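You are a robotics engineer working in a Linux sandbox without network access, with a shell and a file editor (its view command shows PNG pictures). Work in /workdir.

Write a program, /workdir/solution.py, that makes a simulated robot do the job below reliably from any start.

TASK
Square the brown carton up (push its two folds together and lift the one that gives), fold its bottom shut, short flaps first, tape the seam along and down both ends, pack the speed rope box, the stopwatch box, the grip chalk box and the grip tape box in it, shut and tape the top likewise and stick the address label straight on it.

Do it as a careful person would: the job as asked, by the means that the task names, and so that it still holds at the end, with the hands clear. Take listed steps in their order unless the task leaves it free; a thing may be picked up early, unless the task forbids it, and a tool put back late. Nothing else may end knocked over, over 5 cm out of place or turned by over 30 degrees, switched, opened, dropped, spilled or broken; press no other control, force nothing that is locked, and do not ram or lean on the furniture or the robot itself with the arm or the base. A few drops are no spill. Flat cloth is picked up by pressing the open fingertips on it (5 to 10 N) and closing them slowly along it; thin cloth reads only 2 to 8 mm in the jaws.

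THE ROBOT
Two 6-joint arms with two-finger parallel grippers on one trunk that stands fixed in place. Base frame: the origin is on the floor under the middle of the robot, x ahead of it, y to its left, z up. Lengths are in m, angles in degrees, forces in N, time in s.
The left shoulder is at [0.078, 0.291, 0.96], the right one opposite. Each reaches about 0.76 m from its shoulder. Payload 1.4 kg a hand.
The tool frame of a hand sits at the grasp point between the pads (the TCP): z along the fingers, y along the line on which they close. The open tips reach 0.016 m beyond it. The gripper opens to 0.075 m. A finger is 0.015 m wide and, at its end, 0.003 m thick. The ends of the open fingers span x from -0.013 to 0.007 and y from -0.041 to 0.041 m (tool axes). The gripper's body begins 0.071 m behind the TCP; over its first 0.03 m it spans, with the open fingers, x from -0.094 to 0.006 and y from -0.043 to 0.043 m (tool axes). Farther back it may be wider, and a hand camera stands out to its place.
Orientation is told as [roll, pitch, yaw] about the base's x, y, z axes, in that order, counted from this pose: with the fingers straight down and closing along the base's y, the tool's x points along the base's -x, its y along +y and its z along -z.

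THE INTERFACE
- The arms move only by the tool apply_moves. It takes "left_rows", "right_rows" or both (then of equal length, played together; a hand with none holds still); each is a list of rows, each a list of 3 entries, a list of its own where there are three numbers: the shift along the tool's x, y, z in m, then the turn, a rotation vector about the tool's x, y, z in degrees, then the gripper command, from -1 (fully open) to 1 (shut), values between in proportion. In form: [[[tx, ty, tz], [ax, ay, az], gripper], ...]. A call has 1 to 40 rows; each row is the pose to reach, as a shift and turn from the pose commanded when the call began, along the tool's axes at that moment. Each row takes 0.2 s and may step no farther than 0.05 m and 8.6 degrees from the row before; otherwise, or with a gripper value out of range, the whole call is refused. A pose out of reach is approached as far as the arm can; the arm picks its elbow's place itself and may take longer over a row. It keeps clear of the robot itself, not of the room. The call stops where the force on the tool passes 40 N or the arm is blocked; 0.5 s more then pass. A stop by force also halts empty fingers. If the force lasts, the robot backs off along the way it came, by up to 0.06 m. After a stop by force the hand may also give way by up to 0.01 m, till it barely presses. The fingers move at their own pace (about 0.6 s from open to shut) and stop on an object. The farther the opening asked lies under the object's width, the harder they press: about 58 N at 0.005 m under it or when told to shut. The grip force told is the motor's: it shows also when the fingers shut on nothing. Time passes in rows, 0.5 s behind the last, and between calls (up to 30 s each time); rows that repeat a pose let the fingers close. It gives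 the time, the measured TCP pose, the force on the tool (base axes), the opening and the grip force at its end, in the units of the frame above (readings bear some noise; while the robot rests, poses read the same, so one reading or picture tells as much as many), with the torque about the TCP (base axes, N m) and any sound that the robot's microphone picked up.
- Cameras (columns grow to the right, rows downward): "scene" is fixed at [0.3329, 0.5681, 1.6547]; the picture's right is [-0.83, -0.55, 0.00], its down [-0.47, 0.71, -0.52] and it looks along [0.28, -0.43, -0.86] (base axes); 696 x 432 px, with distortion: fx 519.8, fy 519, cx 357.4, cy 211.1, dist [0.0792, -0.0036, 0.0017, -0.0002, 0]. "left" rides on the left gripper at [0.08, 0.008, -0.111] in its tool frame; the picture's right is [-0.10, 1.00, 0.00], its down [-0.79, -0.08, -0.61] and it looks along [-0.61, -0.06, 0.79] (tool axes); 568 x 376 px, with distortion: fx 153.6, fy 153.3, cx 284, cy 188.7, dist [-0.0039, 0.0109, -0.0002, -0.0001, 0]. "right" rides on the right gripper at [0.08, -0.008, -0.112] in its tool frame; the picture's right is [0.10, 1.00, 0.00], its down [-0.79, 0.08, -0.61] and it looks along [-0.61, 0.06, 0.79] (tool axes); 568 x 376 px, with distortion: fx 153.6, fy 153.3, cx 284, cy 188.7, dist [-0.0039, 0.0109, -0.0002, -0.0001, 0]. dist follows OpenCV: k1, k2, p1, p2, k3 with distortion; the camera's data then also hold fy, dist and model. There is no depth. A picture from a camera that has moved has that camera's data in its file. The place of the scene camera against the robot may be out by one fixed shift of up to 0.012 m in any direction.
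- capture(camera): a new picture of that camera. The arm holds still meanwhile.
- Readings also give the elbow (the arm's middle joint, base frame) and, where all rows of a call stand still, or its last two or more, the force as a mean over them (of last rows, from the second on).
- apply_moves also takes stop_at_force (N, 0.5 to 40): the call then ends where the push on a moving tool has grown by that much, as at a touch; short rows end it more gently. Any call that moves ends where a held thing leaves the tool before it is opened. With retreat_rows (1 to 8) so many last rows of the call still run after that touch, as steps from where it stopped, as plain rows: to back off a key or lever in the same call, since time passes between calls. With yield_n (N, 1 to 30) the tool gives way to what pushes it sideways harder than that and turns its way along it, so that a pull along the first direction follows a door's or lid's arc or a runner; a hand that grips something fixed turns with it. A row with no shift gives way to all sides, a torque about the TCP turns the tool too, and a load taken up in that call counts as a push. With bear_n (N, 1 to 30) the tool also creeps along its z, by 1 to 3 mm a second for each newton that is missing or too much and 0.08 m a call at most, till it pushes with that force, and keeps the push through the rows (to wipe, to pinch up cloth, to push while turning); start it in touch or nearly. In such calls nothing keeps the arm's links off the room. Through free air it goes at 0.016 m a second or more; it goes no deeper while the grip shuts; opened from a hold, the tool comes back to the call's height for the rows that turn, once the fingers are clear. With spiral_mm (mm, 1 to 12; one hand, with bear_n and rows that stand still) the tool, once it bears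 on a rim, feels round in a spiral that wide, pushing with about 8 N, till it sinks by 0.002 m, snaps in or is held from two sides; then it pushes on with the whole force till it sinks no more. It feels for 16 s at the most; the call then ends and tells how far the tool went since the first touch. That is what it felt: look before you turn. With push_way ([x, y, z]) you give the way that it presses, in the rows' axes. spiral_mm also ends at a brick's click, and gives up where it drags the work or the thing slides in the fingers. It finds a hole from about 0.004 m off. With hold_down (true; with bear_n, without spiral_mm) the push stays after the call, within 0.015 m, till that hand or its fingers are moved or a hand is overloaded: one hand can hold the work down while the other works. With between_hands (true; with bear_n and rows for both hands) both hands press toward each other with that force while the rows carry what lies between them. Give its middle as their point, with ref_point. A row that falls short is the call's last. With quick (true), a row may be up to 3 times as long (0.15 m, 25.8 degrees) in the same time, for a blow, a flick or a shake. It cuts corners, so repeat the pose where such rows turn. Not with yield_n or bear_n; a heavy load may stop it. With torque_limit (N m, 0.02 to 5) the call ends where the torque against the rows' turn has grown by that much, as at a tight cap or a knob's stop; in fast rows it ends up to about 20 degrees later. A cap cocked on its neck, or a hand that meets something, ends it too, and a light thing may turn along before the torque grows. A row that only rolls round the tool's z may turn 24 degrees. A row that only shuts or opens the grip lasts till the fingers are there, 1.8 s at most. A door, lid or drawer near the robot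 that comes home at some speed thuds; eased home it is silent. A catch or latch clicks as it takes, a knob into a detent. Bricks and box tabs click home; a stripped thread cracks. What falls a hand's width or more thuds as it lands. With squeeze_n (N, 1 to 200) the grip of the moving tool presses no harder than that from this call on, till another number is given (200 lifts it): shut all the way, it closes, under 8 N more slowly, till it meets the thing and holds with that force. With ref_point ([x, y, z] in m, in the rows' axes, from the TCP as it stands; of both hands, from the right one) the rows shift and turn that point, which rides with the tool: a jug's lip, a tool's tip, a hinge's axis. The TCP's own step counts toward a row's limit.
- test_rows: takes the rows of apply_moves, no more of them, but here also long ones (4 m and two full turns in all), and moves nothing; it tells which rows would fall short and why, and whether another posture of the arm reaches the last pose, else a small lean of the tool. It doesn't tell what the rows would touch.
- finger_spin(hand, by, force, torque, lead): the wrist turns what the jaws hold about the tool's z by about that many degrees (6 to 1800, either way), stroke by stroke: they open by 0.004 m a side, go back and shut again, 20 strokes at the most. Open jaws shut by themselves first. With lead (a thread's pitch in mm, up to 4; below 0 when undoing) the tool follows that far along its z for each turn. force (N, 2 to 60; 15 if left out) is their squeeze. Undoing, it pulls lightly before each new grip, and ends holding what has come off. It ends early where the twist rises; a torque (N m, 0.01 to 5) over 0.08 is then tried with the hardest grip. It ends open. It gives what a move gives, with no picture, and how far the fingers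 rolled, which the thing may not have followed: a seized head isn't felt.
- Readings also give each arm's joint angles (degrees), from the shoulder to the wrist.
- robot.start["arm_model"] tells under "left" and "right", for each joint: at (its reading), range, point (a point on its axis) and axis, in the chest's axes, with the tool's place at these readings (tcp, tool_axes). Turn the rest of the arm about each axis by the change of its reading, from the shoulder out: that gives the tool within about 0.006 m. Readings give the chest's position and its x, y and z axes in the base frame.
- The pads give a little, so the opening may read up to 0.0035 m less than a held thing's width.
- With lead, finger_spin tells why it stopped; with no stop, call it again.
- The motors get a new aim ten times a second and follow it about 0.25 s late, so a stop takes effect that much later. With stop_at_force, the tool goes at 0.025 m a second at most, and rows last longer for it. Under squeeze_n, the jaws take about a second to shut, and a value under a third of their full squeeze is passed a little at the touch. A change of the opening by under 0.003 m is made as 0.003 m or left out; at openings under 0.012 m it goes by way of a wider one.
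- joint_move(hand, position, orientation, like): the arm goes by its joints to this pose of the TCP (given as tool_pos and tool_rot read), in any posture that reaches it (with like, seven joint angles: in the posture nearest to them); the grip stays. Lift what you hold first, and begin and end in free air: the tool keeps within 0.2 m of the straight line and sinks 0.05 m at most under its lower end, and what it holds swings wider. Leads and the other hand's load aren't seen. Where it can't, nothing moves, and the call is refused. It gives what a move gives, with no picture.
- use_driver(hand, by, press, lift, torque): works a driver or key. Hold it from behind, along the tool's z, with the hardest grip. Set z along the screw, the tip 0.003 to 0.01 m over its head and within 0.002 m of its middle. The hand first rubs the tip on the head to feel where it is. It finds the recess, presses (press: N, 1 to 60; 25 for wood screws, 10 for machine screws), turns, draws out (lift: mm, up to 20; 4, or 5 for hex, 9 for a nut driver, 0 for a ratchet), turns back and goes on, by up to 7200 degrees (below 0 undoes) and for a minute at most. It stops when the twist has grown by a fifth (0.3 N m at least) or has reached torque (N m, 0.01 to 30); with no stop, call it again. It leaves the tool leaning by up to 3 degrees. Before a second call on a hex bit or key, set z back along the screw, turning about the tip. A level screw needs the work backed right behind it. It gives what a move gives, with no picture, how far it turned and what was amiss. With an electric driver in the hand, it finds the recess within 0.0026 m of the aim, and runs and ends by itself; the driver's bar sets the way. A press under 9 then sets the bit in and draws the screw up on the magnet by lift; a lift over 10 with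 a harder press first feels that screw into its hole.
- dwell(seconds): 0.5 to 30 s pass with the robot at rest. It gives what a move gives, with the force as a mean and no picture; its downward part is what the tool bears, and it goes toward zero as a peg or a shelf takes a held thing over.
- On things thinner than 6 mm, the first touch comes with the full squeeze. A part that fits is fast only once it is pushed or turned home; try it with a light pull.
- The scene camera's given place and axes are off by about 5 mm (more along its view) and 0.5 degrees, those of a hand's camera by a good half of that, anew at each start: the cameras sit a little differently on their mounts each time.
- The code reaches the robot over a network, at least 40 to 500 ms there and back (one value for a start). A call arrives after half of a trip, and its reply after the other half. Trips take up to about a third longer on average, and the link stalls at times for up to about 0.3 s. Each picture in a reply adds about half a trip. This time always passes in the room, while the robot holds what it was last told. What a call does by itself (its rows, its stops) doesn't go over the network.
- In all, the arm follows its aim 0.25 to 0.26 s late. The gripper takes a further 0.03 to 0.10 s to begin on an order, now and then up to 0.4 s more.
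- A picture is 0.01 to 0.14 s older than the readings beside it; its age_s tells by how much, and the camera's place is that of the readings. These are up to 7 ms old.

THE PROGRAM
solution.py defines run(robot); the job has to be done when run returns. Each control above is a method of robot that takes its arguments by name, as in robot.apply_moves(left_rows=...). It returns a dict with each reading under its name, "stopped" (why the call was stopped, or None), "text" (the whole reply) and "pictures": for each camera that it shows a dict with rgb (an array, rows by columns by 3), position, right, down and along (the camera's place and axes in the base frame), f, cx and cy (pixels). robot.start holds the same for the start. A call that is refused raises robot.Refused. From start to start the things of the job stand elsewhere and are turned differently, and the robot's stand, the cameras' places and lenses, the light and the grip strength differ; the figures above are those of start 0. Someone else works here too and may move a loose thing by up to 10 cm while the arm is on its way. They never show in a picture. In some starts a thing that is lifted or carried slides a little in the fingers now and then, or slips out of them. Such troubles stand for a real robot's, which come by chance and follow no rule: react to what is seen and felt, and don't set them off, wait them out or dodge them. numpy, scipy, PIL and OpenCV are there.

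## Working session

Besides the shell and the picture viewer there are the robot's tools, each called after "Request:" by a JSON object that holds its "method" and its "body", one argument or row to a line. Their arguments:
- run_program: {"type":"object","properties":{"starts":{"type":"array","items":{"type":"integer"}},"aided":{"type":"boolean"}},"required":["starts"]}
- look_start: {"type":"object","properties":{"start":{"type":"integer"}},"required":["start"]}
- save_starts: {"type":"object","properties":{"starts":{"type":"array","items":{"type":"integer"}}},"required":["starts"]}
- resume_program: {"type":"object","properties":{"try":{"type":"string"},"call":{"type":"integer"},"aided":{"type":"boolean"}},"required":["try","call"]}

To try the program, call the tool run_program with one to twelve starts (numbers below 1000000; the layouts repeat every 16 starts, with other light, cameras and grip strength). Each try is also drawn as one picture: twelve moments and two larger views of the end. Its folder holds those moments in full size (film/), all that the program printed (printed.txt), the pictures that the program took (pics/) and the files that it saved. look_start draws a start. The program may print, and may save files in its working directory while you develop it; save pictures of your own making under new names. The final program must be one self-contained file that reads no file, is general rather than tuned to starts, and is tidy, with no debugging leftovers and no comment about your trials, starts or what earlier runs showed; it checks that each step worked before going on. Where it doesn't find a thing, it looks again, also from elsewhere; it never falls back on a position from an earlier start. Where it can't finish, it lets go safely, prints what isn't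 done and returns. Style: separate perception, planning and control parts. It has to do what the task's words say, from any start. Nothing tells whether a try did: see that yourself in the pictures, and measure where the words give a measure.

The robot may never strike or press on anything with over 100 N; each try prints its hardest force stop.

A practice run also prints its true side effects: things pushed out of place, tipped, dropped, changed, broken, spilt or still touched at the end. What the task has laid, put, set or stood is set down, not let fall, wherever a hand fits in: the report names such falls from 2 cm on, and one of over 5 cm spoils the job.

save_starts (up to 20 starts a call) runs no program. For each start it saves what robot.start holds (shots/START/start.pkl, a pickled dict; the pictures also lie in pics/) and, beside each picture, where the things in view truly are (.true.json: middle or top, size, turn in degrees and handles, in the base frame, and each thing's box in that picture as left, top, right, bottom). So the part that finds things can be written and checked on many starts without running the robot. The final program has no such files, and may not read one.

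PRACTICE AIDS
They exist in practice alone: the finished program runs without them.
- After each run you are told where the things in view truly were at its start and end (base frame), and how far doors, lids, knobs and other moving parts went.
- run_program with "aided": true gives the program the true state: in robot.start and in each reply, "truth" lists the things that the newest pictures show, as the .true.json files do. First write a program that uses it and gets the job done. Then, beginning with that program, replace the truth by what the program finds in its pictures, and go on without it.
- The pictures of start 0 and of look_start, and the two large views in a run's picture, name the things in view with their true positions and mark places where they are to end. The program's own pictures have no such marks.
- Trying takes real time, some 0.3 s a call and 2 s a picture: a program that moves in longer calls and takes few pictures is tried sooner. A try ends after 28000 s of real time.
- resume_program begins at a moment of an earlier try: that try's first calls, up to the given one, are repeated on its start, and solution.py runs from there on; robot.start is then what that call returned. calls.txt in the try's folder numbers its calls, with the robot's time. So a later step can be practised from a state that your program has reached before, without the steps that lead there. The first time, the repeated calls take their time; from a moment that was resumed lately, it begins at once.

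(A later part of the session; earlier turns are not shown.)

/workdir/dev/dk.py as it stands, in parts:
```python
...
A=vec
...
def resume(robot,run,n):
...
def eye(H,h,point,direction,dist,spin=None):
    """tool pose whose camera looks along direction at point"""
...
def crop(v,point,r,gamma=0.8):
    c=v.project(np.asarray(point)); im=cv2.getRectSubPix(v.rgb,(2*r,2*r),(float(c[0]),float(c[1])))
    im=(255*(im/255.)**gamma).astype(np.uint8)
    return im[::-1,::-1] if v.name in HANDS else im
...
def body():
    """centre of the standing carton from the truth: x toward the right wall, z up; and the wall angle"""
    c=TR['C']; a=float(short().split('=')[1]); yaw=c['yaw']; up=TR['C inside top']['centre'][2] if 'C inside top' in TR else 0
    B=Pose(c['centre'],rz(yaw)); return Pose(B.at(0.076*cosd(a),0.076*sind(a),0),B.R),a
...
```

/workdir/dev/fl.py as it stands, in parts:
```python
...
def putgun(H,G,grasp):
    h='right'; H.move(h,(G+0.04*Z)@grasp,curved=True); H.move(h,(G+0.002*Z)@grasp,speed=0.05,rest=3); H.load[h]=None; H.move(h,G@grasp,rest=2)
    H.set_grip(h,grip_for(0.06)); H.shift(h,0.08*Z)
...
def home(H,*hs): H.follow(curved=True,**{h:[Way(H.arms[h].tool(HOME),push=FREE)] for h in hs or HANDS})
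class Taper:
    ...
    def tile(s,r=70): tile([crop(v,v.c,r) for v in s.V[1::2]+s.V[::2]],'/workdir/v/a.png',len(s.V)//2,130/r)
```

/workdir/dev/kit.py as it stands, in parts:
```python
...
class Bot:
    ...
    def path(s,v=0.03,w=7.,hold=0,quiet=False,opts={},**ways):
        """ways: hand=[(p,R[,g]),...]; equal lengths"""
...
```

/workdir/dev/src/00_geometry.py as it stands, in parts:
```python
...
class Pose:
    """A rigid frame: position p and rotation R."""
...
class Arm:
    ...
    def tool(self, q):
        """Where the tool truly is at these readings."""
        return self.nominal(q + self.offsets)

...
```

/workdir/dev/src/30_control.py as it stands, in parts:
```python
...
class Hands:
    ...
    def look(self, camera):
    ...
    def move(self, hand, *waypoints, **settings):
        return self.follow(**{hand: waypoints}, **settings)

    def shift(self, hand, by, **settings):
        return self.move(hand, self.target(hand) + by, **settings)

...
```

```bash
cd /workdir; cat dev/src/00_geometry.py dev/src/30_control.py
```

```text
import cv2
import numpy as np
from scipy.optimize import least_squares
from scipy.spatial.transform import Rotation

# =====================================================================================
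# Geometry: rotations, the arms' kinematics, cameras
# =====================================================================================

HANDS = ("left", "right")
X, Y, Z = np.eye(3)
FINGERS_DOWN = np.diag([-1.0, 1.0, -1.0])


class Failed(Exception):
    """A step that could not be done or confirmed."""


def vec(*values):
    return np.array(values, float)


def unit(v):
    return np.asarray(v, float) / np.linalg.norm(v)


def wrap(angle, period=360.0):
    return (angle + period / 2) % period - period / 2


def cosd(angle):
    return np.cos(np.radians(angle))


def sind(angle):
    return np.sin(np.radians(angle))


def atand(y, x):
    return np.degrees(np.arctan2(y, x))


def rx(a):
    c, s = cosd(a), sind(a)
    return np.array([[1, 0, 0], [0, c, -s], [0, s, c]])


def ry(a):
    c, s = cosd(a), sind(a)
    return np.array([[c, 0, s], [0, 1, 0], [-s, 0, c]])


def rz(a):
    c, s = cosd(a), sind(a)
    return np.array([[c, -s, 0], [s, c, 0], [0, 0, 1]])


def rotation(rotvec):
    return cv2.Rodrigues(np.radians(np.asarray(rotvec, float)))[0]


def rotvec(R):
    return Rotation.from_matrix(R).as_rotvec(degrees=True)


def from_rpy(roll, pitch, yaw):
    return rz(yaw) @ ry(pitch) @ rx(roll) @ FINGERS_DOWN


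def to_rpy(R):
    return Rotation.from_matrix(R @ FINGERS_DOWN).as_euler("xyz", degrees=True)


def axes(z, x):
    """The rotation with this z axis whose x axis lies nearest to x."""
    z = unit(z)
    x = unit(np.asarray(x, float) - z * np.dot(x, z))
    return np.column_stack([x, np.cross(z, x), z])


class Pose:
    """A rigid frame: position p and rotation R."""

    def __init__(self, p, R=np.eye(3)):
        self.p, self.R = np.array(p, float), np.array(R, float)

    def __matmul__(self, other):
        return Pose(self.p + self.R @ other.p, self.R @ other.R)

    def __add__(self, shift):
        return Pose(self.p + shift, self.R)

    def __sub__(self, shift):
        return Pose(self.p - shift, self.R)

    def inverse(self):
        return Pose(-self.R.T @ self.p, self.R.T)

    def at(self, *point):
        """Local points (one as three numbers, or an array of them) in the outer frame."""
        return self.p + np.asarray(point[0] if len(point) == 1 else point, float) @ self.R.T

    def local(self, points):
        return (np.asarray(points, float) - self.p) @ self.R

    def blend(self, other, t):
        return Pose(self.p + t * (other.p - self.p), self.R @ rotation(t * rotvec(self.R.T @ other.R)))

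    def gap(self, other):
        """Distance and angle to another pose."""
        return np.linalg.norm(other.p - self.p), np.linalg.norm(rotvec(self.R.T @ other.R))

    @property
    def yaw(self):
        return atand(self.R[1, 0], self.R[0, 0])


class Arm:
    """Kinematics of one arm, with its calibration. Joint vectors are readings, in degrees."""

    LOW = vec(-148, -88, 17, -88, 2, -118)
    HIGH = vec(173, 118, 175, 88, 178, 118)
    UPPER, FORE, WRIST = 0.264, vec(-0.06, 0, 0.245), 0.074
    TOOL = vec(0.044, 0, 0.1663)
    TRUNK = vec(0.103, 0.267, 0.83)

    def __init__(self, name):
        self.name = name
        self.side = 1 if name == "right" else -1
        self.base = vec(0.06, -0.3 * self.side, 0.96)
        self.offsets = np.zeros(6)
        self.mount = None

    def chain(self, q):
        """Shoulder, elbow and the two wrist points, and the tool's pose, at these joint angles."""
        s = self.side
        R = rz(s * q[0])
        shoulder = self.base + 0.02 * R[:, 0]
        R = R @ ry(q[1])
        elbow = shoulder + self.UPPER * R[:, 2]
        R = R @ ry(q[2])
        wrist = elbow + R @ self.FORE
        R = R @ ry(q[3])
        cuff = wrist + self.WRIST * R[:, 2]
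        R = R @ rx(s * (q[4] - 90)) @ rz(s * q[5])
        return [shoulder, elbow, wrist, cuff], Pose(cuff + R @ self.TOOL, R)

    def solve(self, pose):
        """Joint angles of the elbow-up posture at this pose, or None if it is too far."""
        s = self.side
        w = pose.p - pose.R @ self.TOOL - self.base
        turn = atand(w[1], w[0])
        M = rz(-turn) @ pose.R
        swing = np.degrees(np.arcsin(np.clip(-M[1, 2], -1, 1)))
        pitch = atand(M[0, 2], M[2, 2])
        N = (ry(pitch) @ rx(swing)).T @ M
        r = np.hypot(w[0], w[1]) - 0.02 - self.WRIST * sind(pitch)
        z = w[2] - self.WRIST * cosd(pitch)
        fore = np.linalg.norm(self.FORE)
        c = (r * r + z * z - self.UPPER ** 2 - fore ** 2) / (2 * self.UPPER * fore)
        if abs(c) > 1:
            return None
        bend = np.degrees(np.arccos(c))
        lift = atand(r, z) - atand(fore * sind(bend), self.UPPER + fore * cosd(bend))
        elbow = bend - atand(self.FORE[0], self.FORE[2])
        return vec(s * turn, lift, elbow, wrap(pitch - lift - elbow), 90 + s * swing, s * atand(N[1, 0], N[0, 0]))

    def jacobian(self, q):
        """Motion of the tool (linear, angular) for a radian of each joint."""
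        (shoulder, elbow, wrist, cuff), tool = self.chain(q + self.offsets)
        pitch = rz(self.side * (q[0] + self.offsets[0]))[:, 1]
        swing = np.cross(pitch, unit(cuff - wrist))
        joints = [(self.base, self.side * Z), (shoulder, pitch), (elbow, pitch), (wrist, pitch),
                  (cuff, self.side * swing), (cuff, self.side * tool.R[:, 2])]
        return np.array([np.r_[np.cross(axis, tool.p - point), axis] for point, axis in joints]).T

    def weight(self, q):
        """The torques with which the motors bear the arm itself."""
        (shoulder, elbow, wrist, cuff), tool = self.chain(q + self.offsets)
        masses = [((shoulder + elbow) / 2, 11.8), ((elbow + wrist) / 2, 8.8), ((wrist + cuff) / 2, 4.4), (cuff, 3.4),
                  (tool.at(-0.035, 0, -0.1), 7.4)]
        wrenches = np.array([force * np.r_[Z, np.cross(point - tool.p, Z)] for point, force in masses])
        return np.r_[0, np.triu(self.jacobian(q).T[1:] @ wrenches.T).sum(1)]

    def nominal(self, q):
        return self.chain(q)[1]

    def tool(self, q):
        """Where the tool truly is at these readings."""
        return self.nominal(q + self.offsets)

    def joints(self, pose):
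        """The readings at which the tool truly is at this pose, or None."""
        q = self.solve(pose)
        return None if q is None else q - self.offsets

    def clearance(self, q):
        """About how far the wrist and the hand stay from the trunk."""
        (_, _, wrist, cuff), tool = self.chain(q + self.offsets)
        points = np.array([wrist, cuff, *tool.at([(0.08, 0, -0.125), (-0.06, 0.03, -0.09), (-0.06, -0.03, -0.09)])])
        points[:, 1] = abs(points[:, 1])
        return (np.linalg.norm(np.maximum(points - self.TRUNK, 0), axis=1) - (0.105, 0.096, 0.08, 0.11, 0.11)).min()

    def margin(self, pose):
        """Degrees left to the nearest joint limit (or to the trunk); negative if the pose is out of reach."""
        q = self.joints(pose)
        return -99.0 if q is None else min((q - self.LOW).min(), (self.HIGH - q).min(), 300 * self.clearance(q))


class View:
    """A picture with its camera."""

    def __init__(self, picture, name, joints=None):
        self.name, self.joints = name, joints
        self.rgb = np.ascontiguousarray(picture["rgb"], np.uint8)
        u, _, v = np.linalg.svd(np.column_stack([picture["right"], picture["down"], picture["along"]]))
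        self.pose = Pose(picture["position"], u @ v)
        self.K = np.array([[picture["f"], 0, picture["cx"]], [0, picture.get("fy", picture["f"]), picture["cy"]], [0, 0, 1]])
        self.dist = np.array(picture.get("dist", [0] * 5), float)

    def project(self, points):
        """Pixels of these points; those far off the camera's axis come out far off the picture."""
        c = self.pose.local(points)
        ahead = c[..., 2] > 0.35 * np.linalg.norm(c, axis=-1)
        x, y = np.moveaxis(c[..., :2] / np.where(ahead, c[..., 2], 1.0)[..., None], -1, 0)
        k1, k2, p1, p2, k3 = self.dist
        r = x * x + y * y
        gain = 1 + r * (k1 + r * (k2 + r * k3))
        u = x * gain + 2 * p1 * x * y + p2 * (r + 2 * x * x)
        v = y * gain + p1 * (r + 2 * y * y) + 2 * p2 * x * y
        pixels = np.stack([u * self.K[0, 0] + self.K[0, 2], v * self.K[1, 1] + self.K[1, 2]], -1)
        return np.where(ahead[..., None], pixels, -1e4)

    def bearings(self, pixels):
        """Unit rays of these pixels in the camera's own frame."""
        points = np.asarray(pixels, float).reshape(-1, 1, 2)
        n = cv2.undistortPointsIter(points, self.K, self.dist, None, None, (3, 40, 1e-7)).reshape(-1, 2)
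        rays = np.column_stack([n, np.ones(len(n))])
        return rays / np.linalg.norm(rays, axis=1, keepdims=True)

    def on_level(self, pixels, z):
        rays = self.bearings(pixels) @ self.pose.R.T
        return self.pose.p + rays * ((z - self.pose.p[2]) / rays[:, 2])[:, None]


# =====================================================================================
# Control: motion of the two hands
# =====================================================================================

OPEN, SHUT, MAX_OPENING = -1.0, 1.0, 0.075
TIP = vec(0, 0, 0.016)
FREE = np.zeros(3)


def grip_for(opening):
    return float(np.clip(1 - 2 * opening / MAX_OPENING, OPEN, SHUT))


class Way:
    """A waypoint: the tool's pose, the grip, and the force it is to exert at a point given in its own frame.

    What is left out stays as it was."""

    def __init__(self, pose=None, grip=None, push=None, at=TIP):
        self.pose, self.grip, self.push, self.at = pose, grip, push, at


class Hands:
    """Moves the hands along paths of true poses, making up for the joints' offsets and friction."""

    FRICTION, LOAD_FRICTION = vec(0.45, 0.33, 0.3, 0.75, 0.7, 0.75), 0.17
    STIFFNESS = np.radians(vec(80, 80, 80, 10, 10, 10))

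    def __init__(self, robot):
        self.robot = robot
        self.reading = robot.start
        self.arms = {name: Arm(name) for name in HANDS}
        self.sent = {name: self.read_pose(name) for name in HANDS}
        self.aim = {name: self.joints(name) for name in HANDS}
        self.lead = {name: np.zeros(6) for name in HANDS}
        self.grip = {name: OPEN for name in HANDS}
        self.push = {name: np.zeros(6) for name in HANDS}
        self.load = {name: None for name in HANDS}
        for name, arm in self.arms.items():
            arm.mount = self.sent[name].inverse() @ View(robot.start["pictures"][name], name).pose

    # ---- readings

    def call(self, control, **arguments):
        reply = getattr(self.robot, control)(**arguments)
        if "left_tool_pos" in reply:
            self.reading = reply
        return reply

    def read_pose(self, hand):
        return Pose(self.reading[hand + "_tool_pos"], from_rpy(*self.reading[hand + "_tool_rot"]))

    def joints(self, hand):
        return np.delete(np.array(self.reading[hand + "_joint angles"], float), 2)

    def pose(self, hand):
        """Where the tool truly is."""
        return self.arms[hand].tool(self.joints(hand))

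    def target(self, hand):
        """Where the tool was last told to be."""
        return self.arms[hand].tool(self.aim[hand])

    def opening(self, hand):
        return self.reading[hand + "_width"]

    def look(self, camera):
        view = View(self.call("capture", camera=camera)["pictures"][camera], camera)
        view.hidden = np.zeros(view.rgb.shape[:2], bool)
        if camera in HANDS:
            view.joints = self.joints(camera)
            view.pose = self.pose(camera) @ self.arms[camera].mount
            view.hidden = gripper_mask(view, self.arms[camera], self.opening(camera))
        return view

    # ---- motion

    def strain(self, hand, q, wrench):
        """How far the joints must be told beyond q to exert this wrench and to bear what the hand carries."""
        arm = self.arms[hand]
        if self.load[hand]:
            weight, centre = self.load[hand]
            wrench = wrench + weight * np.r_[Z, np.cross(arm.tool(q).R @ centre, Z)]
        return arm.jacobian(q).T @ wrench / self.STIFFNESS

    def play(self, tracks, rest=1, **options):
        """Plays tracks of (joints, grip, wrench), one entry a row, for one hand or both together."""
        rows = {}
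        for hand, track in tracks.items():
            arm, lead = self.arms[hand], self.lead[hand]
            last = self.aim[hand] + self.strain(hand, self.aim[hand], self.push[hand])
            rows[hand] = []
            for q, grip, wrench in track + track[-1:] * rest:
                strained = q + self.strain(hand, q, wrench)
                friction = self.FRICTION + self.LOAD_FRICTION * abs(arm.weight(q) / self.STIFFNESS + strained - q)
                lead = np.clip(lead + 6 * (strained - last), -friction, friction)
                rows[hand].append((arm.nominal(np.clip(strained + lead, arm.LOW + 0.3, arm.HIGH - 0.3)), grip))
                last = strained
            self.aim[hand], self.lead[hand], self.push[hand] = q, lead, wrench
        steps, last = [], {hand: self.sent[hand] for hand in tracks}
        for row in zip(*rows.values()):
            gaps = np.array([last[hand].gap(pose) for hand, (pose, _) in zip(tracks, row)])
            parts = int((gaps / (0.048, 8.3)).max()) + 1
            steps += [{hand: (last[hand].blend(pose, k / parts), grip) for hand, (pose, grip) in zip(tracks, row)}
                      for k in range(1, parts + 1)]
            last = {hand: pose for hand, (pose, _) in zip(tracks, row)}
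        for begin in range(0, len(steps), 40):
            arguments = {}
            for hand in tracks:
                back = self.sent[hand].inverse()
                moves = [(back @ step[hand][0], step[hand][1]) for step in steps[begin:begin + 40]]
                arguments[hand + "_rows"] = [[move.p.tolist(), rotvec(move.R).tolist(), float(grip)] for move, grip in moves]
                self.sent[hand], self.grip[hand] = steps[begin:begin + 40][-1][hand]
            reply = self.call("apply_moves", **arguments, **options)
            if reply["stopped"] or "out of reach" in reply["text"]:
                for hand in tracks:
                    self.resync(hand)
                return False
        return True

    def resync(self, hand):
        """Makes the commanded pose known again after a call that ended early."""
        q, pose = self.joints(hand), self.read_pose(hand)
        try:
            self.call("joint_move", hand=hand, position=pose.p.tolist(), orientation=to_rpy(pose.R).tolist(),
                      like=np.insert(q, 2, 0).tolist())
        except self.robot.Refused:
            pass
        self.sent[hand], self.aim[hand], self.lead[hand], self.push[hand] = pose, q, np.zeros(6), np.zeros(6)

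    def follow(self, speed=0.12, spin=30.0, rest=1, curved=False, options=None, **paths):
        """Moves through waypoints (poses or Ways), given per hand; both hands keep in step.

        Legs are straight, or with `curved` straight in joint space."""
        tracks = {hand: [] for hand in paths}
        state = {hand: (self.target(hand), self.aim[hand], self.grip[hand], self.push[hand]) for hand in paths}
        for ways in zip(*paths.values()):
            goal, count = {}, 1
            for hand, way in zip(paths, ways):
                way = way if isinstance(way, Way) else Way(way)
                before, q_before, grip, wrench_before = state[hand]
                pose = way.pose or before
                q = self.reach(hand, pose) if way.pose else q_before
                wrench = wrench_before if way.push is None else np.r_[way.push, np.cross(pose.R @ way.at, way.push)]
                goal[hand] = (pose, q, grip if way.grip is None else way.grip, wrench)
                distance, angle = before.gap(pose)
                seconds = max(distance / speed, angle / spin, abs(q - q_before).max() / (1.5 * spin),
                              np.linalg.norm((wrench - wrench_before)[:3]) / 12)
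                count = max(count, int(np.ceil(seconds / 0.2 - 1e-3)))
            for hand in paths:
                (a, qa, _, wa), (b, qb, grip, wb) = state[hand], goal[hand]
                tracks[hand] += [(qa + t * (qb - qa) if curved or a is b else self.reach(hand, a.blend(b, t)),
                                  grip, wa + t * (wb - wa)) for t in np.arange(1, count + 1) / count]
            state = goal
        return self.play(tracks, rest, **(options or {}))

    def reach(self, hand, pose):
        arm = self.arms[hand]
        if arm.margin(pose) < -2:
            raise Failed(f"the {hand} hand cannot reach {np.round(pose.p, 3).tolist()}")
        return arm.joints(pose)

    def move(self, hand, *waypoints, **settings):
        return self.follow(**{hand: waypoints}, **settings)

    def shift(self, hand, by, **settings):
        return self.move(hand, self.target(hand) + by, **settings)

    def set_grip(self, hand, grip, squeeze=None):
        return self.move(hand, Way(grip=grip), rest=5, options={"squeeze_n": squeeze} if squeeze else None)

    def exerted(self, hand):
        """The force that the tool exerts, from how far the joints are held back."""
        arm, q = self.arms[hand], self.joints(hand)
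        torque = self.STIFFNESS * (arm.solve(self.sent[hand]) - q - self.lead[hand] - self.strain(hand, q, np.zeros(6)))
        J = arm.jacobian(q)
        at_tip = J[:3] + np.cross(J[3:].T, arm.tool(q).R @ TIP).T
        weight = 1 / (self.STIFFNESS * self.FRICTION + self.LOAD_FRICTION * abs(arm.weight(q)))
        return np.linalg.lstsq(at_tip.T * weight[:, None], torque * weight, rcond=None)[0]
```

```bash
cd /workdir; cat dev/dk.py dev/fl.py dev/an13.py dev/mock.py dev/t.py; echo ------; cat solution.py
```

```text
"""development kit: the solution's parts plus tracing, checkpoints and truth"""
import glob,pickle,os,sys,json,time,types
if 'sol' not in sys.modules:
    sol=types.ModuleType('sol'); sys.modules['sol']=sol
    for f in sorted(glob.glob('/workdir/dev/src/*.py')): exec(compile(open(f).read(),f,'exec'),sol.__dict__)
import sol
from sol import *
np.set_printoptions(precision=4,suppress=True,linewidth=200)
A=vec
TR={}; N=[0]
def note(o):
    for t in o.get('truth',[]): TR[t['name'].replace('brown carton','C')]=dict(t,n=N[0])
_call=Hands.call
def call(s,control,**k):
    o=_call(s,control,**k); N[0]+=1; note(o)
    extra=[l for l in o["text"].split("\n") if l and not l.startswith(('left_','right_','chest','clock','taken','stops so far')) and 'joints allow' not in l]
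    if extra or o.get('stopped'): print('   !!',N[0],control,o.get('stopped'),extra)
    r,s.robot=s.robot,None; rd=s.reading; s.reading={k:v for k,v in rd.items() if k not in('pictures','truth')}
    with open('states.pkl','ab') as f: pickle.dump((N[0],pickle.dumps((s,TR,KEEP))),f)
    s.robot,s.reading=r,rd
    return o
KEEP={}
def resume(robot,run,n):
    f=open(sorted(glob.glob(f'/workdir/runs/{run}_*'))[-1]+'/states.pkl','rb')
    while True:
        k,b=pickle.load(f)
        if k==n: break
    H,tr,keep=pickle.loads(b); H.robot=robot; N[0]=n; TR.update(tr); KEEP.update(keep)
    if type(robot).__name__=='Mock': robot.begin(H)
    elif robot:
        assert max(H.read_pose(h).gap(Pose(robot.start[h+'_tool_pos'],from_rpy(*robot.start[h+'_tool_rot'])))[0] for h in HANDS)<0.004, 'wrong call'
        H.reading=robot.start
    return H
Hands.call=call
def show(H,*hs,tag=''):
    for h in hs or HANDS:
        p,t=H.pose(h),H.target(h)
        print(f"#{N[0]} t={H.reading['clock']} {tag} {h[0]} {np.round(p.p,3)} err {np.round((p.p-t.p)*1e3,1)} dq {np.round(H.joints(h)-H.aim[h],1)} F {np.round(H.exerted(h),1)} ft {np.round(H.reading[h+'_ft_force'])} w {H.opening(h)}")
def carton(tag=''):
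    c=TR.get('C',{})
    print(f'   [{tag}]',c.get('centre'),c.get('size'),c.get('yaw'),c.get('tilt'),'' if c.get('n')==N[0] else '(old)',' '.join(f"{''.join(w[0] for w in k.split()[1:])}={t['now']:.{1 if k.endswith('wall') else 0}f}{'' if t['n']==N[0] else '?'}" for k,t in sorted(TR.items()) if 'now' in t))
def save(name,H,**extra):
    r=H.robot; H.robot=None
    pickle.dump((H,N[0],TR,extra),open(name+'.pkl','wb')); H.robot=r
    print('CHECKPOINT',name,'call',N[0])
def load(robot,run,name):
    H,n,tr,extra=pickle.load(open(sorted(glob.glob(f'/workdir/runs/{run}_*'))[-1]+f'/{name}.pkl','rb'))
    H.robot=robot; N[0]=n; TR.update(tr)
    if robot:
        assert max(H.read_pose(h).gap(Pose(robot.start[h+'_tool_pos'],from_rpy(*robot.start[h+'_tool_rot'])))[0] for h in HANDS)<0.004, f'checkpoint is at call {n}'
        H.reading=robot.start
    return H,extra
def fresh(robot,start):
    H=Hands(robot); note(robot.start)
    for h,(o,m) in pickle.load(open(f'/workdir/dev/cal/{start}.pkl','rb')).items(): H.arms[h].offsets=o; H.arms[h].mount=m
    return H
def ortho(view,x0,x1,y0,y1,z,res=0.001):
    Yy,Xx=np.meshgrid(np.arange(y1,y0,-res),np.arange(x1,x0,-res))
    uv=view.project(np.stack([Xx,Yy,np.full_like(Xx,z)],-1)).astype(np.float32)
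    return cv2.remap(view.rgb,uv[...,0],uv[...,1],cv2.INTER_CUBIC)
def tile(ims,out,cols=2,scale=1):
    ims=[cv2.resize(np.ascontiguousarray(i[...,::-1]),None,fx=scale,fy=scale,interpolation=cv2.INTER_CUBIC if scale>=1 else cv2.INTER_AREA) for i in ims]
    H=max(i.shape[0] for i in ims); W=max(i.shape[1] for i in ims); rows=-(-len(ims)//cols)
    o=np.zeros((rows*H,cols*W,3),np.uint8)
    for k,i in enumerate(ims): o[k//cols*H:k//cols*H+i.shape[0],k%cols*W:k%cols*W+i.shape[1]]=i
    cv2.imwrite(out,o)

def tip(p,R): return Pose(np.asarray(p)-0.016*R[:,2],R)
def short():
    c=TR['C']; return f"{c['centre']} y{c['yaw']} t{c['tilt']} wall={max((t['n'],t['now'] if 'back' not in k else 180-t['now']) for k,t in TR.items() if k.endswith('wall'))[1]:.1f}"
def gun(H,tag=''):
    g=TR['red tape gun']; print('  gun',tag,g['centre'],g['yaw'],g['tilt'],g.get('handles'),'' if g['n']==N[0] else 'old')
def eye(H,h,point,direction,dist,spin=None):
    """tool pose whose camera looks along direction at point"""
    arm=H.arms[h]; d=unit(direction); best=None
    for a in np.arange(0,360,10):
      for off in (0,-15,-30):
        C=Pose(np.asarray(point)-d*dist,axes(d,A(0.3,0.5,0.8))@rz(a)@rx(off))
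        P=C@arm.mount.inverse(); m=min(arm.margin(P),25)+off*0.1
        if spin is not None: m+=10*P.R[:,2]@spin
        if P.at(TIP)[2]<0.74: continue
        if best is None or m>best[0]: best=(m,P)
    return best[1]
def others():
    for k,t in TR.items():
        if not any(w in k for w in ('C','box','gun','label','ball','rod','clip','leaflet')) or 'tape' in k and 'box' not in k and 'gun' not in k: print('   ',k,{a:b for a,b in t.items() if a not in('name','box')})
ROLLER=A(0.141,-0.05,0)
def gunpose(W,x,z,a,y=0):
    R=W.R@np.column_stack([(-cosd(a),0,-sind(a)),(-sind(a),0,cosd(a)),(0,1,0)])
    return Pose(W.at(x,y,z)-R@ROLLER,R)
def crop(v,point,r,gamma=0.8):
    c=v.project(np.asarray(point)); im=cv2.getRectSubPix(v.rgb,(2*r,2*r),(float(c[0]),float(c[1])))
    im=(255*(im/255.)**gamma).astype(np.uint8)
    return im[::-1,::-1] if v.name in HANDS else im
def hull(opening=0.075):
    o=opening/2
    f=[(x,s*(o+y),0.016) for s in(-1,1) for x in(-0.0075,0.0075) for y in (0,0.003)]+[(x,s*(o+y),-0.071) for s in(-1,1) for x in(-0.07,0.002) for y in (0,0.027)]
    b=[(x,y,z) for x in(-0.094,0.006) for y in(-0.057,0.057) for z in(-0.071,-0.1)]
    c=[(x,y,z) for x in(0.06,0.105) for y in(-0.025,0.025) for z in(-0.095,-0.14)]
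    return np.array(f+b+c)
def lowest(P,opening=0.075): return P.at(hull(opening))[:,2].min()
def state(tag=''):
    c=TR['C']; f=lambda w:' '.join(f"{k.split()[1][0]}{t['now']:.0f}{'' if t['n']==N[0] else '?'}" for k,t in sorted(TR.items()) if 'now' in t and w in k)
    print(f"#{N[0]} {tag} C{c['centre']} y{c['yaw']:.0f} t{c['tilt']}{'' if c['n']==N[0] else '?'} wall {short().split('=')[1]} bot[{f('bottom')}] top[{f('top')}]")
def body():
    """centre of the standing carton from the truth: x toward the right wall, z up; and the wall angle"""
    c=TR['C']; a=float(short().split('=')[1]); yaw=c['yaw']; up=TR['C inside top']['centre'][2] if 'C inside top' in TR else 0
    B=Pose(c['centre'],rz(yaw)); return Pose(B.at(0.076*cosd(a),0.076*sind(a),0),B.R),a
def force(H,*hs): print('      F',[np.round(H.exerted(h),1).tolist() for h in hs or HANDS],'err',[np.round((H.pose(h).p-H.target(h).p)*1e3).tolist() for h in hs or HANDS])

def balls(arm,P,opening=0.0):
    q=arm.solve(P); (s,e,w,c),T=arm.chain(q); o=opening/2
    pts=[e+t*(w-e) for t in (0,0.25,0.5,0.75,1)]+[(w+c)/2,c]; r=[0.045,0.04,0.04,0.04,0.042,0.042,0.042]
    for x,y,z,rr in ((-0.044,0,-0.13,0.034),(-0.075,0.038,-0.087,0.022),(-0.015,0.038,-0.087,0.022),(0.082,0,-0.122,0.027),(0.035,0,-0.125,0.015),(-0.045,o+0.012,-0.058,0.018),(-0.012,o+0.012,-0.055,0.016),(-0.015,o+0.007,-0.025,0.016),(-0.002,o+0.002,0.005,0.009)):
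        for sg in ((1,-1) if y else (1,)): pts.append(T.at(x,sg*y,z)); r.append(rr)
    pts+=[s+t*(e-s) for t in (0,0.33,0.66,1)]; r+=[0.085]*4
    return np.array(pts),np.array(r)
ARMS={h:Arm(h) for h in HANDS}
def between(PL,PR,oL=0,oR=0,which=False):
    a,ra=balls(ARMS['left'],PL,oL); b,rb=balls(ARMS['right'],PR,oR)
    d=np.linalg.norm(a[:,None]-b[None],axis=-1)-ra[:,None]-rb[None]
    return (round(d.min(),3),divmod(int(d.argmin()),len(b))) if which else d.min()
from dk import *
SG={'left':-1,'right':1}; OTHER={'left':'right','right':'left'}
def pinch(B,h,side,w0=0.04,lam=45,depth=0.055):
    s=SG[h]; return B@Pose((s*w0,side*0.076,0.048+depth),axes((-s*sind(lam),0,-cosd(lam)),(s,0,0)))
def fold(B,h,th,d=0,r=0.052,out=0):
    s=SG[h]; inw=-s*B.R[:,0]; b=np.interp(th,(0,90,130,150),(52,45,33,20)); n=cosd(th)*inw-sind(th)*Z
    return tip(B.at(s*0.101,d,0.044)+r*(sind(th)*inw+cosd(th)*Z)-(0.005+out)*n,axes(sind(b)*inw-cosd(b)*Z,-Z-inw)),n
def take(H,B,h,side,**k):
    P=pinch(B,h,side,**k); H.move(h,Way(P+0.06*Z,OPEN,FREE),curved=True); H.move(h,P,speed=0.06,rest=2); H.set_grip(h,SHUT,20); H.move(h,Way(push=-2*Z))
def leave(H,h):
    H.move(h,*[Way(grip=grip_for(w),push=FREE) for w in (0.015,0.03,0.045,0.06)],rest=2); P=H.target(h); H.move(h,Pose(P.p+0.05*Z+A(-0.01,-0.02*SG[h],0),ry(-12)@P.R),speed=0.08)
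def crease(H,B,h,seq,see=None):
    o=OTHER[h]; P=H.target(o)
    def ways(th,M,d=0,r=0.052,out=0):
        T,n=fold(B,h,th,d,r,out)
        return {h:[Way(T,SHUT,M/r*n)],o:[Way(P,push=-M/r*(n-n[2]*Z)-2*Z)]}
    th=seq[0][0]
    H.follow(curved=True,**ways(th,0,seq[0][2],0.1 if th<30 else 0.05,0.06)); H.follow(speed=0.06,**ways(th,0,*seq[0][2:],out=0.015))
    for a in seq:
        H.follow(speed=0.04,rest=2,**ways(*a))
        if see and a[0]>=90: H.look(h); state(a[0])
    for th in (110,90,75): H.follow(speed=0.05,**ways(th,0))
    H.follow(**ways(70,0,out=0.06)); H.look(h); state('free')
def longfold(B,h,th,r=0.055,out=0,w=0.0):
    side=-SG[h]; inw=-side*B.R[:,1]; n=cosd(th)*inw-sind(th)*Z
    pitch=np.interp(th,(0,90),(-35,-20) if h=='right' else (-5,-20))
    R=B.R@rz(90)@from_rpy(SG[h]*45,pitch,0)
    half=0.0075*abs(R[:,0]@n)+0.003*abs(R[:,1]@n)
    return tip(B.at(SG[h]*w,side*0.076,0.048)+r*(sind(th)*inw+cosd(th)*Z)-(0.002+half+out)*n,R),n
def endpinch(B,h,side,th,lam=65,w0=0.08,r=0.055):
    s=SG[h]; F=B@Pose((s*w0,side*0.076,0.048),rx(side*th))
    return F@Pose((0,0,r),axes((-s*sind(lam),0,-cosd(lam)),(0,0,-1)))
def presser(B,z=0.0):
    return tip(B.at(0,-0.018,0.046+z),B.R@rz(90)@from_rpy(0,-25,0))
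def turn_flap(H,B,h,side,top,see,lam=72):
    G=lambda th,r=0.055: endpinch(B,h,side,th,lam,0.08,r)
    P=G(0); H.move(h,Way(P+0.05*Z+SG[h]*0.03*B.R[:,0],grip_for(0.05),FREE),curved=True); H.move(h,P,speed=0.06,rest=2); H.set_grip(h,SHUT,30)
    yield
    for ths in ((5,10,20),(30,40),(50,60,top)):
        H.move(h,*[Way(G(th),push=-4*Z,at=G(th).local(B.at(SG[h]*0.075,0,0.05))) for th in ths],spin=20,rest=3); see(ths[-1])
    yield
    H.move(h,Way(G(0.58*top),push=FREE),spin=25,rest=2); H.move(h,*[Way(grip=grip_for(w)) for w in (0.012,0.025)],rest=3); see('open')
    H.shift(h,SG[h]*0.055*B.R[:,0]+0.02*Z,speed=0.08); see('left')
    yield
def straddle(B,w,z=0.0,b=40,y=0):
    return tip(B.at(w,y,0.05+z),axes(sind(b)*B.R[:,0]-cosd(b)*Z,-Z))
GN=Pose(A(-0.058,-0.017,-0.006),from_rpy(0,-30,0)); GR=Pose(A(-0.062,-0.017,-0.006),from_rpy(0,20,180))
def truegun(): g=TR['red tape gun']; return Pose([*g['centre'][:2],0.749],rz(g['yaw']))
def takegun(H,G,grasp):
    h='right'; P=G@grasp
    H.move(h,Way(P@Pose(A(0,0,-0.08)),grip_for(0.06)),curved=True); H.move(h,P,speed=0.06,rest=3); H.set_grip(h,SHUT,200); H.load[h]=(4.5,grasp.local(A(0.02,0,-0.005)))
def putgun(H,G,grasp):
    h='right'; H.move(h,(G+0.04*Z)@grasp,curved=True); H.move(h,(G+0.002*Z)@grasp,speed=0.05,rest=3); H.load[h]=None; H.move(h,G@grasp,rest=2)
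    H.set_grip(h,grip_for(0.06)); H.shift(h,0.08*Z)
HOME=A(5,10,85,65,90,0)
def home(H,*hs): H.follow(curved=True,**{h:[Way(H.arms[h].tool(HOME),push=FREE)] for h in hs or HANDS})
class Taper:
    def __init__(s,H,B,heading):
        s.H=H; s.W=Pose(B.at(0,0,0.05),rz(heading)); s.V=[]; s.hold=22
    def step(s,x,z,a,f=(0,0),look=True,y=0,**k):
        H,W=s.H,s.W; F=W.R@A(f[0],0,f[1])
        w=dict(right=[Way(gunpose(W,x,z,a,y)@GR,push=F,at=GR.local(ROLLER))])
        if s.hold: w['left']=[Way(push=-s.hold*Z-0.5*f[0]*W.R[:,0])]
        H.follow(**w,**{'speed':0.04,'rest':3 if look else 0,**k})
        if look: s.see((x,z,a,f))
    def see(s,tag):
        H,W=s.H,s.W; G=H.pose('right')@GR.inverse(); s.V.append(H.look('left')); s.V.append(H.look('scene')); state(tag); s.V[-1].c=s.V[-2].c=G.at(ROLLER)
        g=TR['red tape gun']; print('     roller by arm',np.round(W.local(G.at(ROLLER))*1e3),'gun true-arm',np.round((g['centre']-G.p)@W.R*1e3),'F',np.round(H.exerted('right')@W.R,1)); others()
    def tile(s,r=70): tile([crop(v,v.c,r) for v in s.V[1::2]+s.V[::2]],'/workdir/v/a.png',len(s.V)//2,130/r)
import sys; sys.path.insert(0,'/workdir/dev')
from dk import *
import itertools
arms={h:Arm(h) for h in HANDS}
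def tool(T,bend,w0,lam,cam,depth=0.055):
    F=T@Pose((w0,-0.048,0.073),rx(-bend))
    return F@Pose((0,-depth,0),axes((-sind(lam),cosd(lam),0),(cam,0,0)))
def onedge(e,yaw,phi):
    R=rz(yaw)@rx(-phi); return Pose(e-R@A(0,0.123,-0.075),R)
if __name__=='__main__':
 for x0,y0,yaw in ((0.385,0,-90),(0.366,0,-72),(0.40,-0.02,-109),(0.52,-0.12,-96),(0.435,-0.14,-70)):
  for endyaw,xe in ((-90,0.46),(-60,0.46),(-90,0.5)):
    res=[]
    for h,w0,lam,cam in itertools.product(HANDS,(-0.05,0,0.05),(-40,-20,0,20,40),(1,-1)):
        T0=Pose((x0,y0,0.797),rz(yaw)); e=A(xe,-0.07,0.722)-0.075*rz(endyaw)[:,1]
        ps=[tool(T0,45,w0,lam,cam,0.09)+A(0,0,-0.04),tool(T0,45,w0,lam,cam),tool(onedge(e,endyaw,35),15,w0,lam,cam),tool(onedge(e,endyaw,55),0,w0,lam,cam),tool(onedge(e,endyaw,80),0,w0,lam,cam),tool(onedge(e,endyaw,80),0,w0,lam,cam,0.1)]
        m=[arms[h].margin(p) for p in ps]; res.append((round(min(m)),h,w0,lam,cam,np.round(m).astype(int).tolist()))
    print(x0,y0,yaw,endyaw,xe,sorted(res)[::-1][:2])
"""dry run of solution.py on a kinematic stand-in: catches crashes and unreachable poses"""
import sys,os,runpy,io,contextlib,traceback; sys.path.insert(0,'/workdir/dev')
from dk import *
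class Mock:
    MOCK=True
    class Refused(Exception): pass
    def __init__(s):
        s.start=pickle.load(open('/workdir/shots/9/start.pkl','rb')); s.pics=s.start['pictures']; s.r=dict(s.start); s.arms={h:Arm(h) for h in HANDS}
        s.sent={h:Pose(s.r[h+'_tool_pos'],from_rpy(*s.r[h+'_tool_rot'])) for h in HANDS}; s.low=99
    def begin(s,H): s.r=dict(H.reading); s.sent=dict(H.sent); s.start=s.r
    def reply(s): return dict(s.r,stopped=None,text='')
    def put(s,h,P):
        s.sent[h]=P; q=s.arms[h].solve(P); s.r[h+'_tool_pos']=P.p.tolist(); s.r[h+'_tool_rot']=to_rpy(P.R).tolist()
        if q is not None: s.r[h+'_joint angles']=np.insert(q,2,0).tolist()
    def apply_moves(s,**k):
        for h in HANDS:
            if h+'_rows' in k:
                t,r,g=k[h+'_rows'][-1]; s.put(h,s.sent[h]@Pose(t,rotation(r))); s.r[h+'_width']=(1-g)*0.0375; n=len(k[h+'_rows'])
        s.r['clock']=round(s.r['clock']+0.2*n+0.7,1); return s.reply()
    def joint_move(s,hand,position,orientation,like=None): s.put(hand,Pose(position,from_rpy(*orientation))); return s.reply()
    def dwell(s,seconds): return s.reply()
    def test_rows(s,**k): return dict(text='every row is in reach',stopped=None)
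    def capture(s,camera): return dict(pictures={camera:s.pics[camera]},stopped=None,text='')
os.makedirs('/tmp/mock',exist_ok=True); os.chdir('/tmp/mock')
if os.path.exists('states.pkl'): os.remove('states.pkl')
out=io.StringIO(); m=Mock()
try:
    with contextlib.redirect_stdout(out): runpy.run_path('/workdir/solution.py')['run'](m)
    print('mock ok, calls',N[0],'clock',m.r['clock'])
except BaseException: print(out.getvalue()[-300:]); print(traceback.format_exc()[-900:])
if '-v' in sys.argv: print(out.getvalue())
#!/usr/bin/env python3
"""tile pictures of the newest (or given) run: t.py [-r run] [-s scale] [-c cols] [-x l,t,r,b] filter..."""
import sys,glob,argparse; sys.path.insert(0,'/workdir/dev')
from kit import *
a=argparse.ArgumentParser(); a.add_argument('-r'); a.add_argument('-s',type=float,default=1); a.add_argument('-c',type=int,default=2); a.add_argument('-x'); a.add_argument('-n',type=int,default=1); a.add_argument('-N',type=int,default=9999); a.add_argument('-o',default='a'); a.add_argument('f',nargs='*'); a=a.parse_args()
run=sorted(glob.glob('/workdir/runs/'+(a.r+'_*' if a.r else '*')))[-1]
fs=[f for f in sorted(glob.glob(run+'/pics/*.png')) if (not a.f or any(x in os.path.basename(f) for x in a.f)) and a.n<=int(os.path.basename(f).split('_')[0])<=a.N]
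print(run,len(fs)); tile(fs,f'/workdir/v/{a.o}.png',a.c,a.s,list(map(int,a.x.split(','))) if a.x else None,flip=True)
------
import sys; sys.path.insert(0,'/workdir/dev')
from fl import *
def run(robot):
    H=resume(robot,'054',280)
    B=Pose((0.444,-0.047,0.846),rz(-61)); T=Taper(H,B,119); st=T.step; T.hold=0
    H.move('left',H.arms['left'].tool(A(-10,20,85,50,90,0)),H.arms['left'].tool(A(-80,35,60,60,150,0)),curved=True)
    st(0.05,0.012,60,(1,-5),False); st(0.085,0.012,45,(1,-5),False); st(0.095,0.012,40,(0,-1),False); st(0.125,0.02,35,look=False); st(0.135,-0.01,32); st(0.12,-0.015,30); st(0.11,-0.02,30); st(0.10,-0.055,30)
    st(0.10,-0.055,45); st(0.105,-0.06,60); st(0.11,-0.07,70); st(0.16,-0.07,60)
    tile([crop(v,v.c+A(0,0,0.02),60) for v in T.V[1::2]],'/workdir/v/a.png',4,2.2)
```

```bash
cd /workdir; ls runs; cat runs/053*/solution.py; echo -----; cat runs/054*/solution.py; echo ----; cat runs/055*/printed.txt | cut -c1-260 | tail -60
```

```text
002_start4
003_start4
004_start4
005_start9
006_start4
006_start9
007_start9
008_start9
009_start9
010_start9
011_start9
012_start9
013_start9
014_start9
015_start9
016_start9
017_start9
018_start9
019_start9
020_start9
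021_start9
022_start9
023_start9
024_start9
025_start9
026_start9
027_start9
028_start9
029_start9
030_start9
031_start9
032_start9
033_start9
034_start9
035_start9
036_start9
037_start9
038_start9
039_start9
040_start9
041_start9
042_start9
043_start9
044_start9
045_start9
046_start9
047_start9
048_start9
049_start9
050_start9
051_start9
052_start9
053_start9
054_start9
055_start9
import sys; sys.path.insert(0,'/workdir/dev')
from fl import *
def run(robot):
    H=resume(robot,'052',263)
    B=Pose((0.442,-0.047,0.846),rz(-61)); T=Taper(H,B,119); st=T.step
    st(-0.115,0.0,95,(1,0),False); st(-0.112,0.024,90,look=False); st(-0.09,0.022,85); st(-0.09,0.012,85,(0,-5)); st(-0.04,0.012,80,(1,-5)); st(0.0,0.012,80,(1,-5))
    T.tile()
-----
import sys; sys.path.insert(0,'/workdir/dev')
from fl import *
def run(robot):
    H=resume(robot,'053',277)
    B=Pose((0.444,-0.047,0.846),rz(-61)); T=Taper(H,B,119); st=T.step; T.hold=0
    H.move('left',Way(push=FREE),straddle(B,-0.09,0.04),speed=0.05,rest=3); T.see('lifted')
    H.move('left',eye(H,'left',A(0.42,0,0.88),A(-0.08,-0.36,-0.13),0.39),curved=True); T.see('away')
    st(0.05,0.012,60,(1,-5),False); st(0.085,0.012,45,(1,-5)); st(0.095,0.012,40,(0,-1),False); st(0.122,0.008,35,look=False); st(0.122,-0.01,32); st(0.113,-0.015,30); st(0.112,-0.055,30)
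    T.tile(60)
----
   !! 282 apply_moves None ['heard: rip']
   !! 283 apply_moves None ['heard: rip, rip']
   !! 284 apply_moves None ['heard: rip']
#289 (0.135, -0.01, 32, (0, 0)) C[0.376, -0.085, 0.846] y-61 t90 wall 88.6 bot[b90 f90 l90 r90?] top[b2 f-0 l0 r0?]
     roller by arm [134.  -0. -12.] gun true-arm [-8. -2. -1.] F [ 0.2  0.2 -0.6]
#292 (0.12, -0.015, 30, (0, 0)) C[0.377, -0.088, 0.846] y-60 t90? wall 88.6 bot[b90 f90 l90 r90?] top[b2 f-0 l0 r0?]
     roller by arm [119.  -0. -16.] gun true-arm [-4. -1. -0.] F [ 0.2  0.1 -0.6]
#295 (0.11, -0.02, 30, (0, 0)) C[0.381, -0.095, 0.846] y-59 t90 wall 88.6 bot[b90 f90 l90 r90?] top[b1 f-0 l0 r0?]
     roller by arm [112.  -2. -22.] gun true-arm [-5. -1. -1.] F [-0.3  0.4 -0.5]
#298 (0.1, -0.055, 30, (0, 0)) C[0.386, -0.107, 0.846] y-58 t90 wall 88.6 bot[b90 f90 l90 r90?] top[b1 f-0 l0 r0?]
     roller by arm [102.  -3. -57.] gun true-arm [-7. -1.  1.] F [-0.5  1.1 -0.8]
#301 (0.1, -0.055, 45, (0, 0)) C[0.388, -0.111, 0.846] y-59 t90 wall 88.6 bot[b90 f90 l90 r90?] top[b1 f-0 l0 r0?]
     roller by arm [ 98.   3. -57.] gun true-arm [-5.  1. -2.] F [ 0.3 -0.1  0.9]
#304 (0.105, -0.06, 60, (0, 0)) C[0.389, -0.111, 0.846] y-59 t90 wall 88.6 bot[b90 f90 l90 r90?] top[b1 f-0 l0 r0?]
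     roller by arm [105.   2. -61.] gun true-arm [-4.  1. -2.] F [-0.1  0.7  0.7]
#307 (0.11, -0.07, 70, (0, 0)) C[0.392, -0.116, 0.846] y-59 t90 wall 88.6 bot[b90 f90 l90 r90?] top[b1 f-0 l0 r0?]
     roller by arm [120. -10. -64.] gun true-arm [-3.  1. -2.] F [-0.6  1.5 -0.8]
   !! 308 apply_moves None ['heard: snap']
#310 (0.16, -0.07, 60, (0, 0)) C[0.392, -0.117, 0.846] y-58 t90 wall 88.6 bot[b90 f90 l90 r90?] top[b1 f-0 l0 r0?]
     roller by arm [154.   5. -73.] gun true-arm [-7. -1. -2.] F [ 0.3 -0.5  0.6]
```

```bash
cd /workdir; ls runs/055*/ runs/055*/film; cat dev/an19.py; cat dev/an18.py; python3 -c "
from PIL import Image
import glob
for f in sorted(glob.glob('runs/055*/*.png'))+sorted(glob.glob('runs/055*/film/*'))[-3:]: print(f,Image.open(f).size)"
```

```text
runs/055_start9/:
calls.txt
film
film.png
pics
printed.txt
solution.py
states.pkl

runs/055_start9/film:
00_503s.png
01_508s.png
02_532s.png
03_535s.png
04_537s.png
05_540s.png
06_540s.png
07_543s.png
08_546s.png
09_549s.png
10_553s.png
11_554s.png
import sys; sys.path.insert(0,'/workdir/dev')
from fl import *
import itertools
GR=Pose(A(-0.055,-0.017,-0.006),from_rpy(0,20,180))
GB=np.array([(0.038+0.026*cosd(t),0.009+0.026*sind(t),0) for t in range(0,360,45)]+[(0.1,-0.03,0),(0.13,-0.035,0),(0.09,-0.01,0),(-0.06,-0.017,0),(-0.1,-0.017,0),(-0.14,-0.017,0)])
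PATH=[(0,0.012,75),(0.05,0.012,60),(0.09,0.012,45),(0.122,0.02,35),(0.115,-0.05,32),(0.125,-0.055,60)]
def obst(W):
    P=[];R=[]
    for px,pz,a in PATH:
        G=gunpose(W,px,pz,a); p,r=balls(ARMS['right'],G@GR,0.02); P+=[p,G.at(GB)]; R+=[r,np.full(len(GB),0.032)]
    return np.vstack(P),np.concatenate(R)
for hd in (112,122,132):
  Ws=[Pose((x,-0.095,top),rz(hd)) for x in (0.45,0.50) for top in (0.896,0.821)]; O=[obst(W) for W in Ws]; res=[]
  for wx,az,b,sp in itertools.product((-0.06,0,0.06),(-110,-90,-70,-50,-30),(35,50,65),(0,90,180,270)):
    d=A(cosd(az),sind(az),0); R=axes(-sind(b)*d-cosd(b)*Z,-Z)@rz(sp); m=c=99
    for W,(op,orr) in zip(Ws,O):
        P=W@tip(A(wx,-0.055,0),R); m=min(m,ARMS['left'].margin(P))
        if m<0: break
        p,r=balls(ARMS['left'],P,0); c=min(c,(np.linalg.norm(p[:,None]-op[None],axis=-1)-r[:,None]-orr[None]).min())
    if m>5: res.append((round(c*1e3),round(m),wx,az,b,sp))
  print(hd,[round(min(ARMS['right'].margin(gunpose(W,*p)@GR) for p in PATH)) for W in Ws],sorted(res)[::-1][:7])
import sys; sys.path.insert(0,'/workdir/dev')
from fl import *
import itertools
arm=ARMS['right']; LH=ARMS['left'].tool(A(-10,25,80,40,70,0))
res={}
for name,g in [((rev,p,gx),Pose(A(gx,-0.017,-0.006),from_rpy(0,p,180*rev))) for rev,ps in ((1,(-20,0,20,35)),(0,(-30,0,20))) for p in ps for gx in (-0.05,)]:
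  for y,hd in itertools.product((-0.06,-0.11,-0.16),(105,120,135,150,165,180)):
    out=[]
    for x in (0.44,0.48,0.52):
      m=99
      for top in (0.896,0.821):
        W=Pose((x,y,top),rz(hd))
        for px,pz,As in ((-0.115,-0.05,(95,110,125)),(-0.115,0.024,(95,110)),(0,0.012,(60,80)),(0.12,0.02,(35,20)),(0.115,-0.05,(35,20)),(0.125,-0.055,(60,))):
            m=min(m,max(arm.margin(gunpose(W,px,pz,a)@g) for a in As))
      out.append(round(m))
    res[name,y,hd]=out
for k,v in sorted(res.items(),key=lambda kv:-min(kv[1][1:]))[:28]:
    W=Pose((0.48,k[1],0.896),rz(k[2])); g=Pose(A(k[0][2],-0.017,-0.006),from_rpy(0,k[0][1],180*k[0][0]))
    print(k,v,round(min(between(LH,gunpose(W,0.12,z,35)@g) for z in (0.02,-0.05)),3))
runs/055_start9/film.png (1280, 1000)
runs/055_start9/film/09_549s.png (640, 400)
runs/055_start9/film/10_553s.png (640, 400)
runs/055_start9/film/11_554s.png (640, 400)
```

```bash
cd /workdir; cat > solution.py <<'E'
import sys; sys.path.insert(0,'/workdir/dev')
from fl import *
def run(robot):
    H=resume(robot,'055',310)
    B,a=body(); B=Pose((B.p[0],B.p[1],0.846),B.R); print(B.p,B.yaw)
    W=Pose(B.at(0,0,0.05),rz(B.yaw+180))
    H.shift('right',0.08*Z)
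    G=Pose((0.42,-0.44,0.749),rz(58)); H.move('right',(G+0.25*Z)@GR,curved=True); putgun(H,G,GR); home(H,'right')
    V=[]
    H.move('left',H.arms['left'].tool(A(-10,20,85,50,90,0)),curved=True)
    for h,s in (('left',1),('right',-1)):
        c=W.at(s*0.1,0,-0.02); H.move(h,eye(H,h,c,W.R@A(-s*0.8,0,-0.6),0.17),curved=True); v=H.look(h); V.append(crop(v,c,110)); home(H,h)
    tile(V,'/workdir/v/a.png',2,2.5)
E
python3 dev/mock.py
```

```text
mock ok, calls 325 clock 600.9
```

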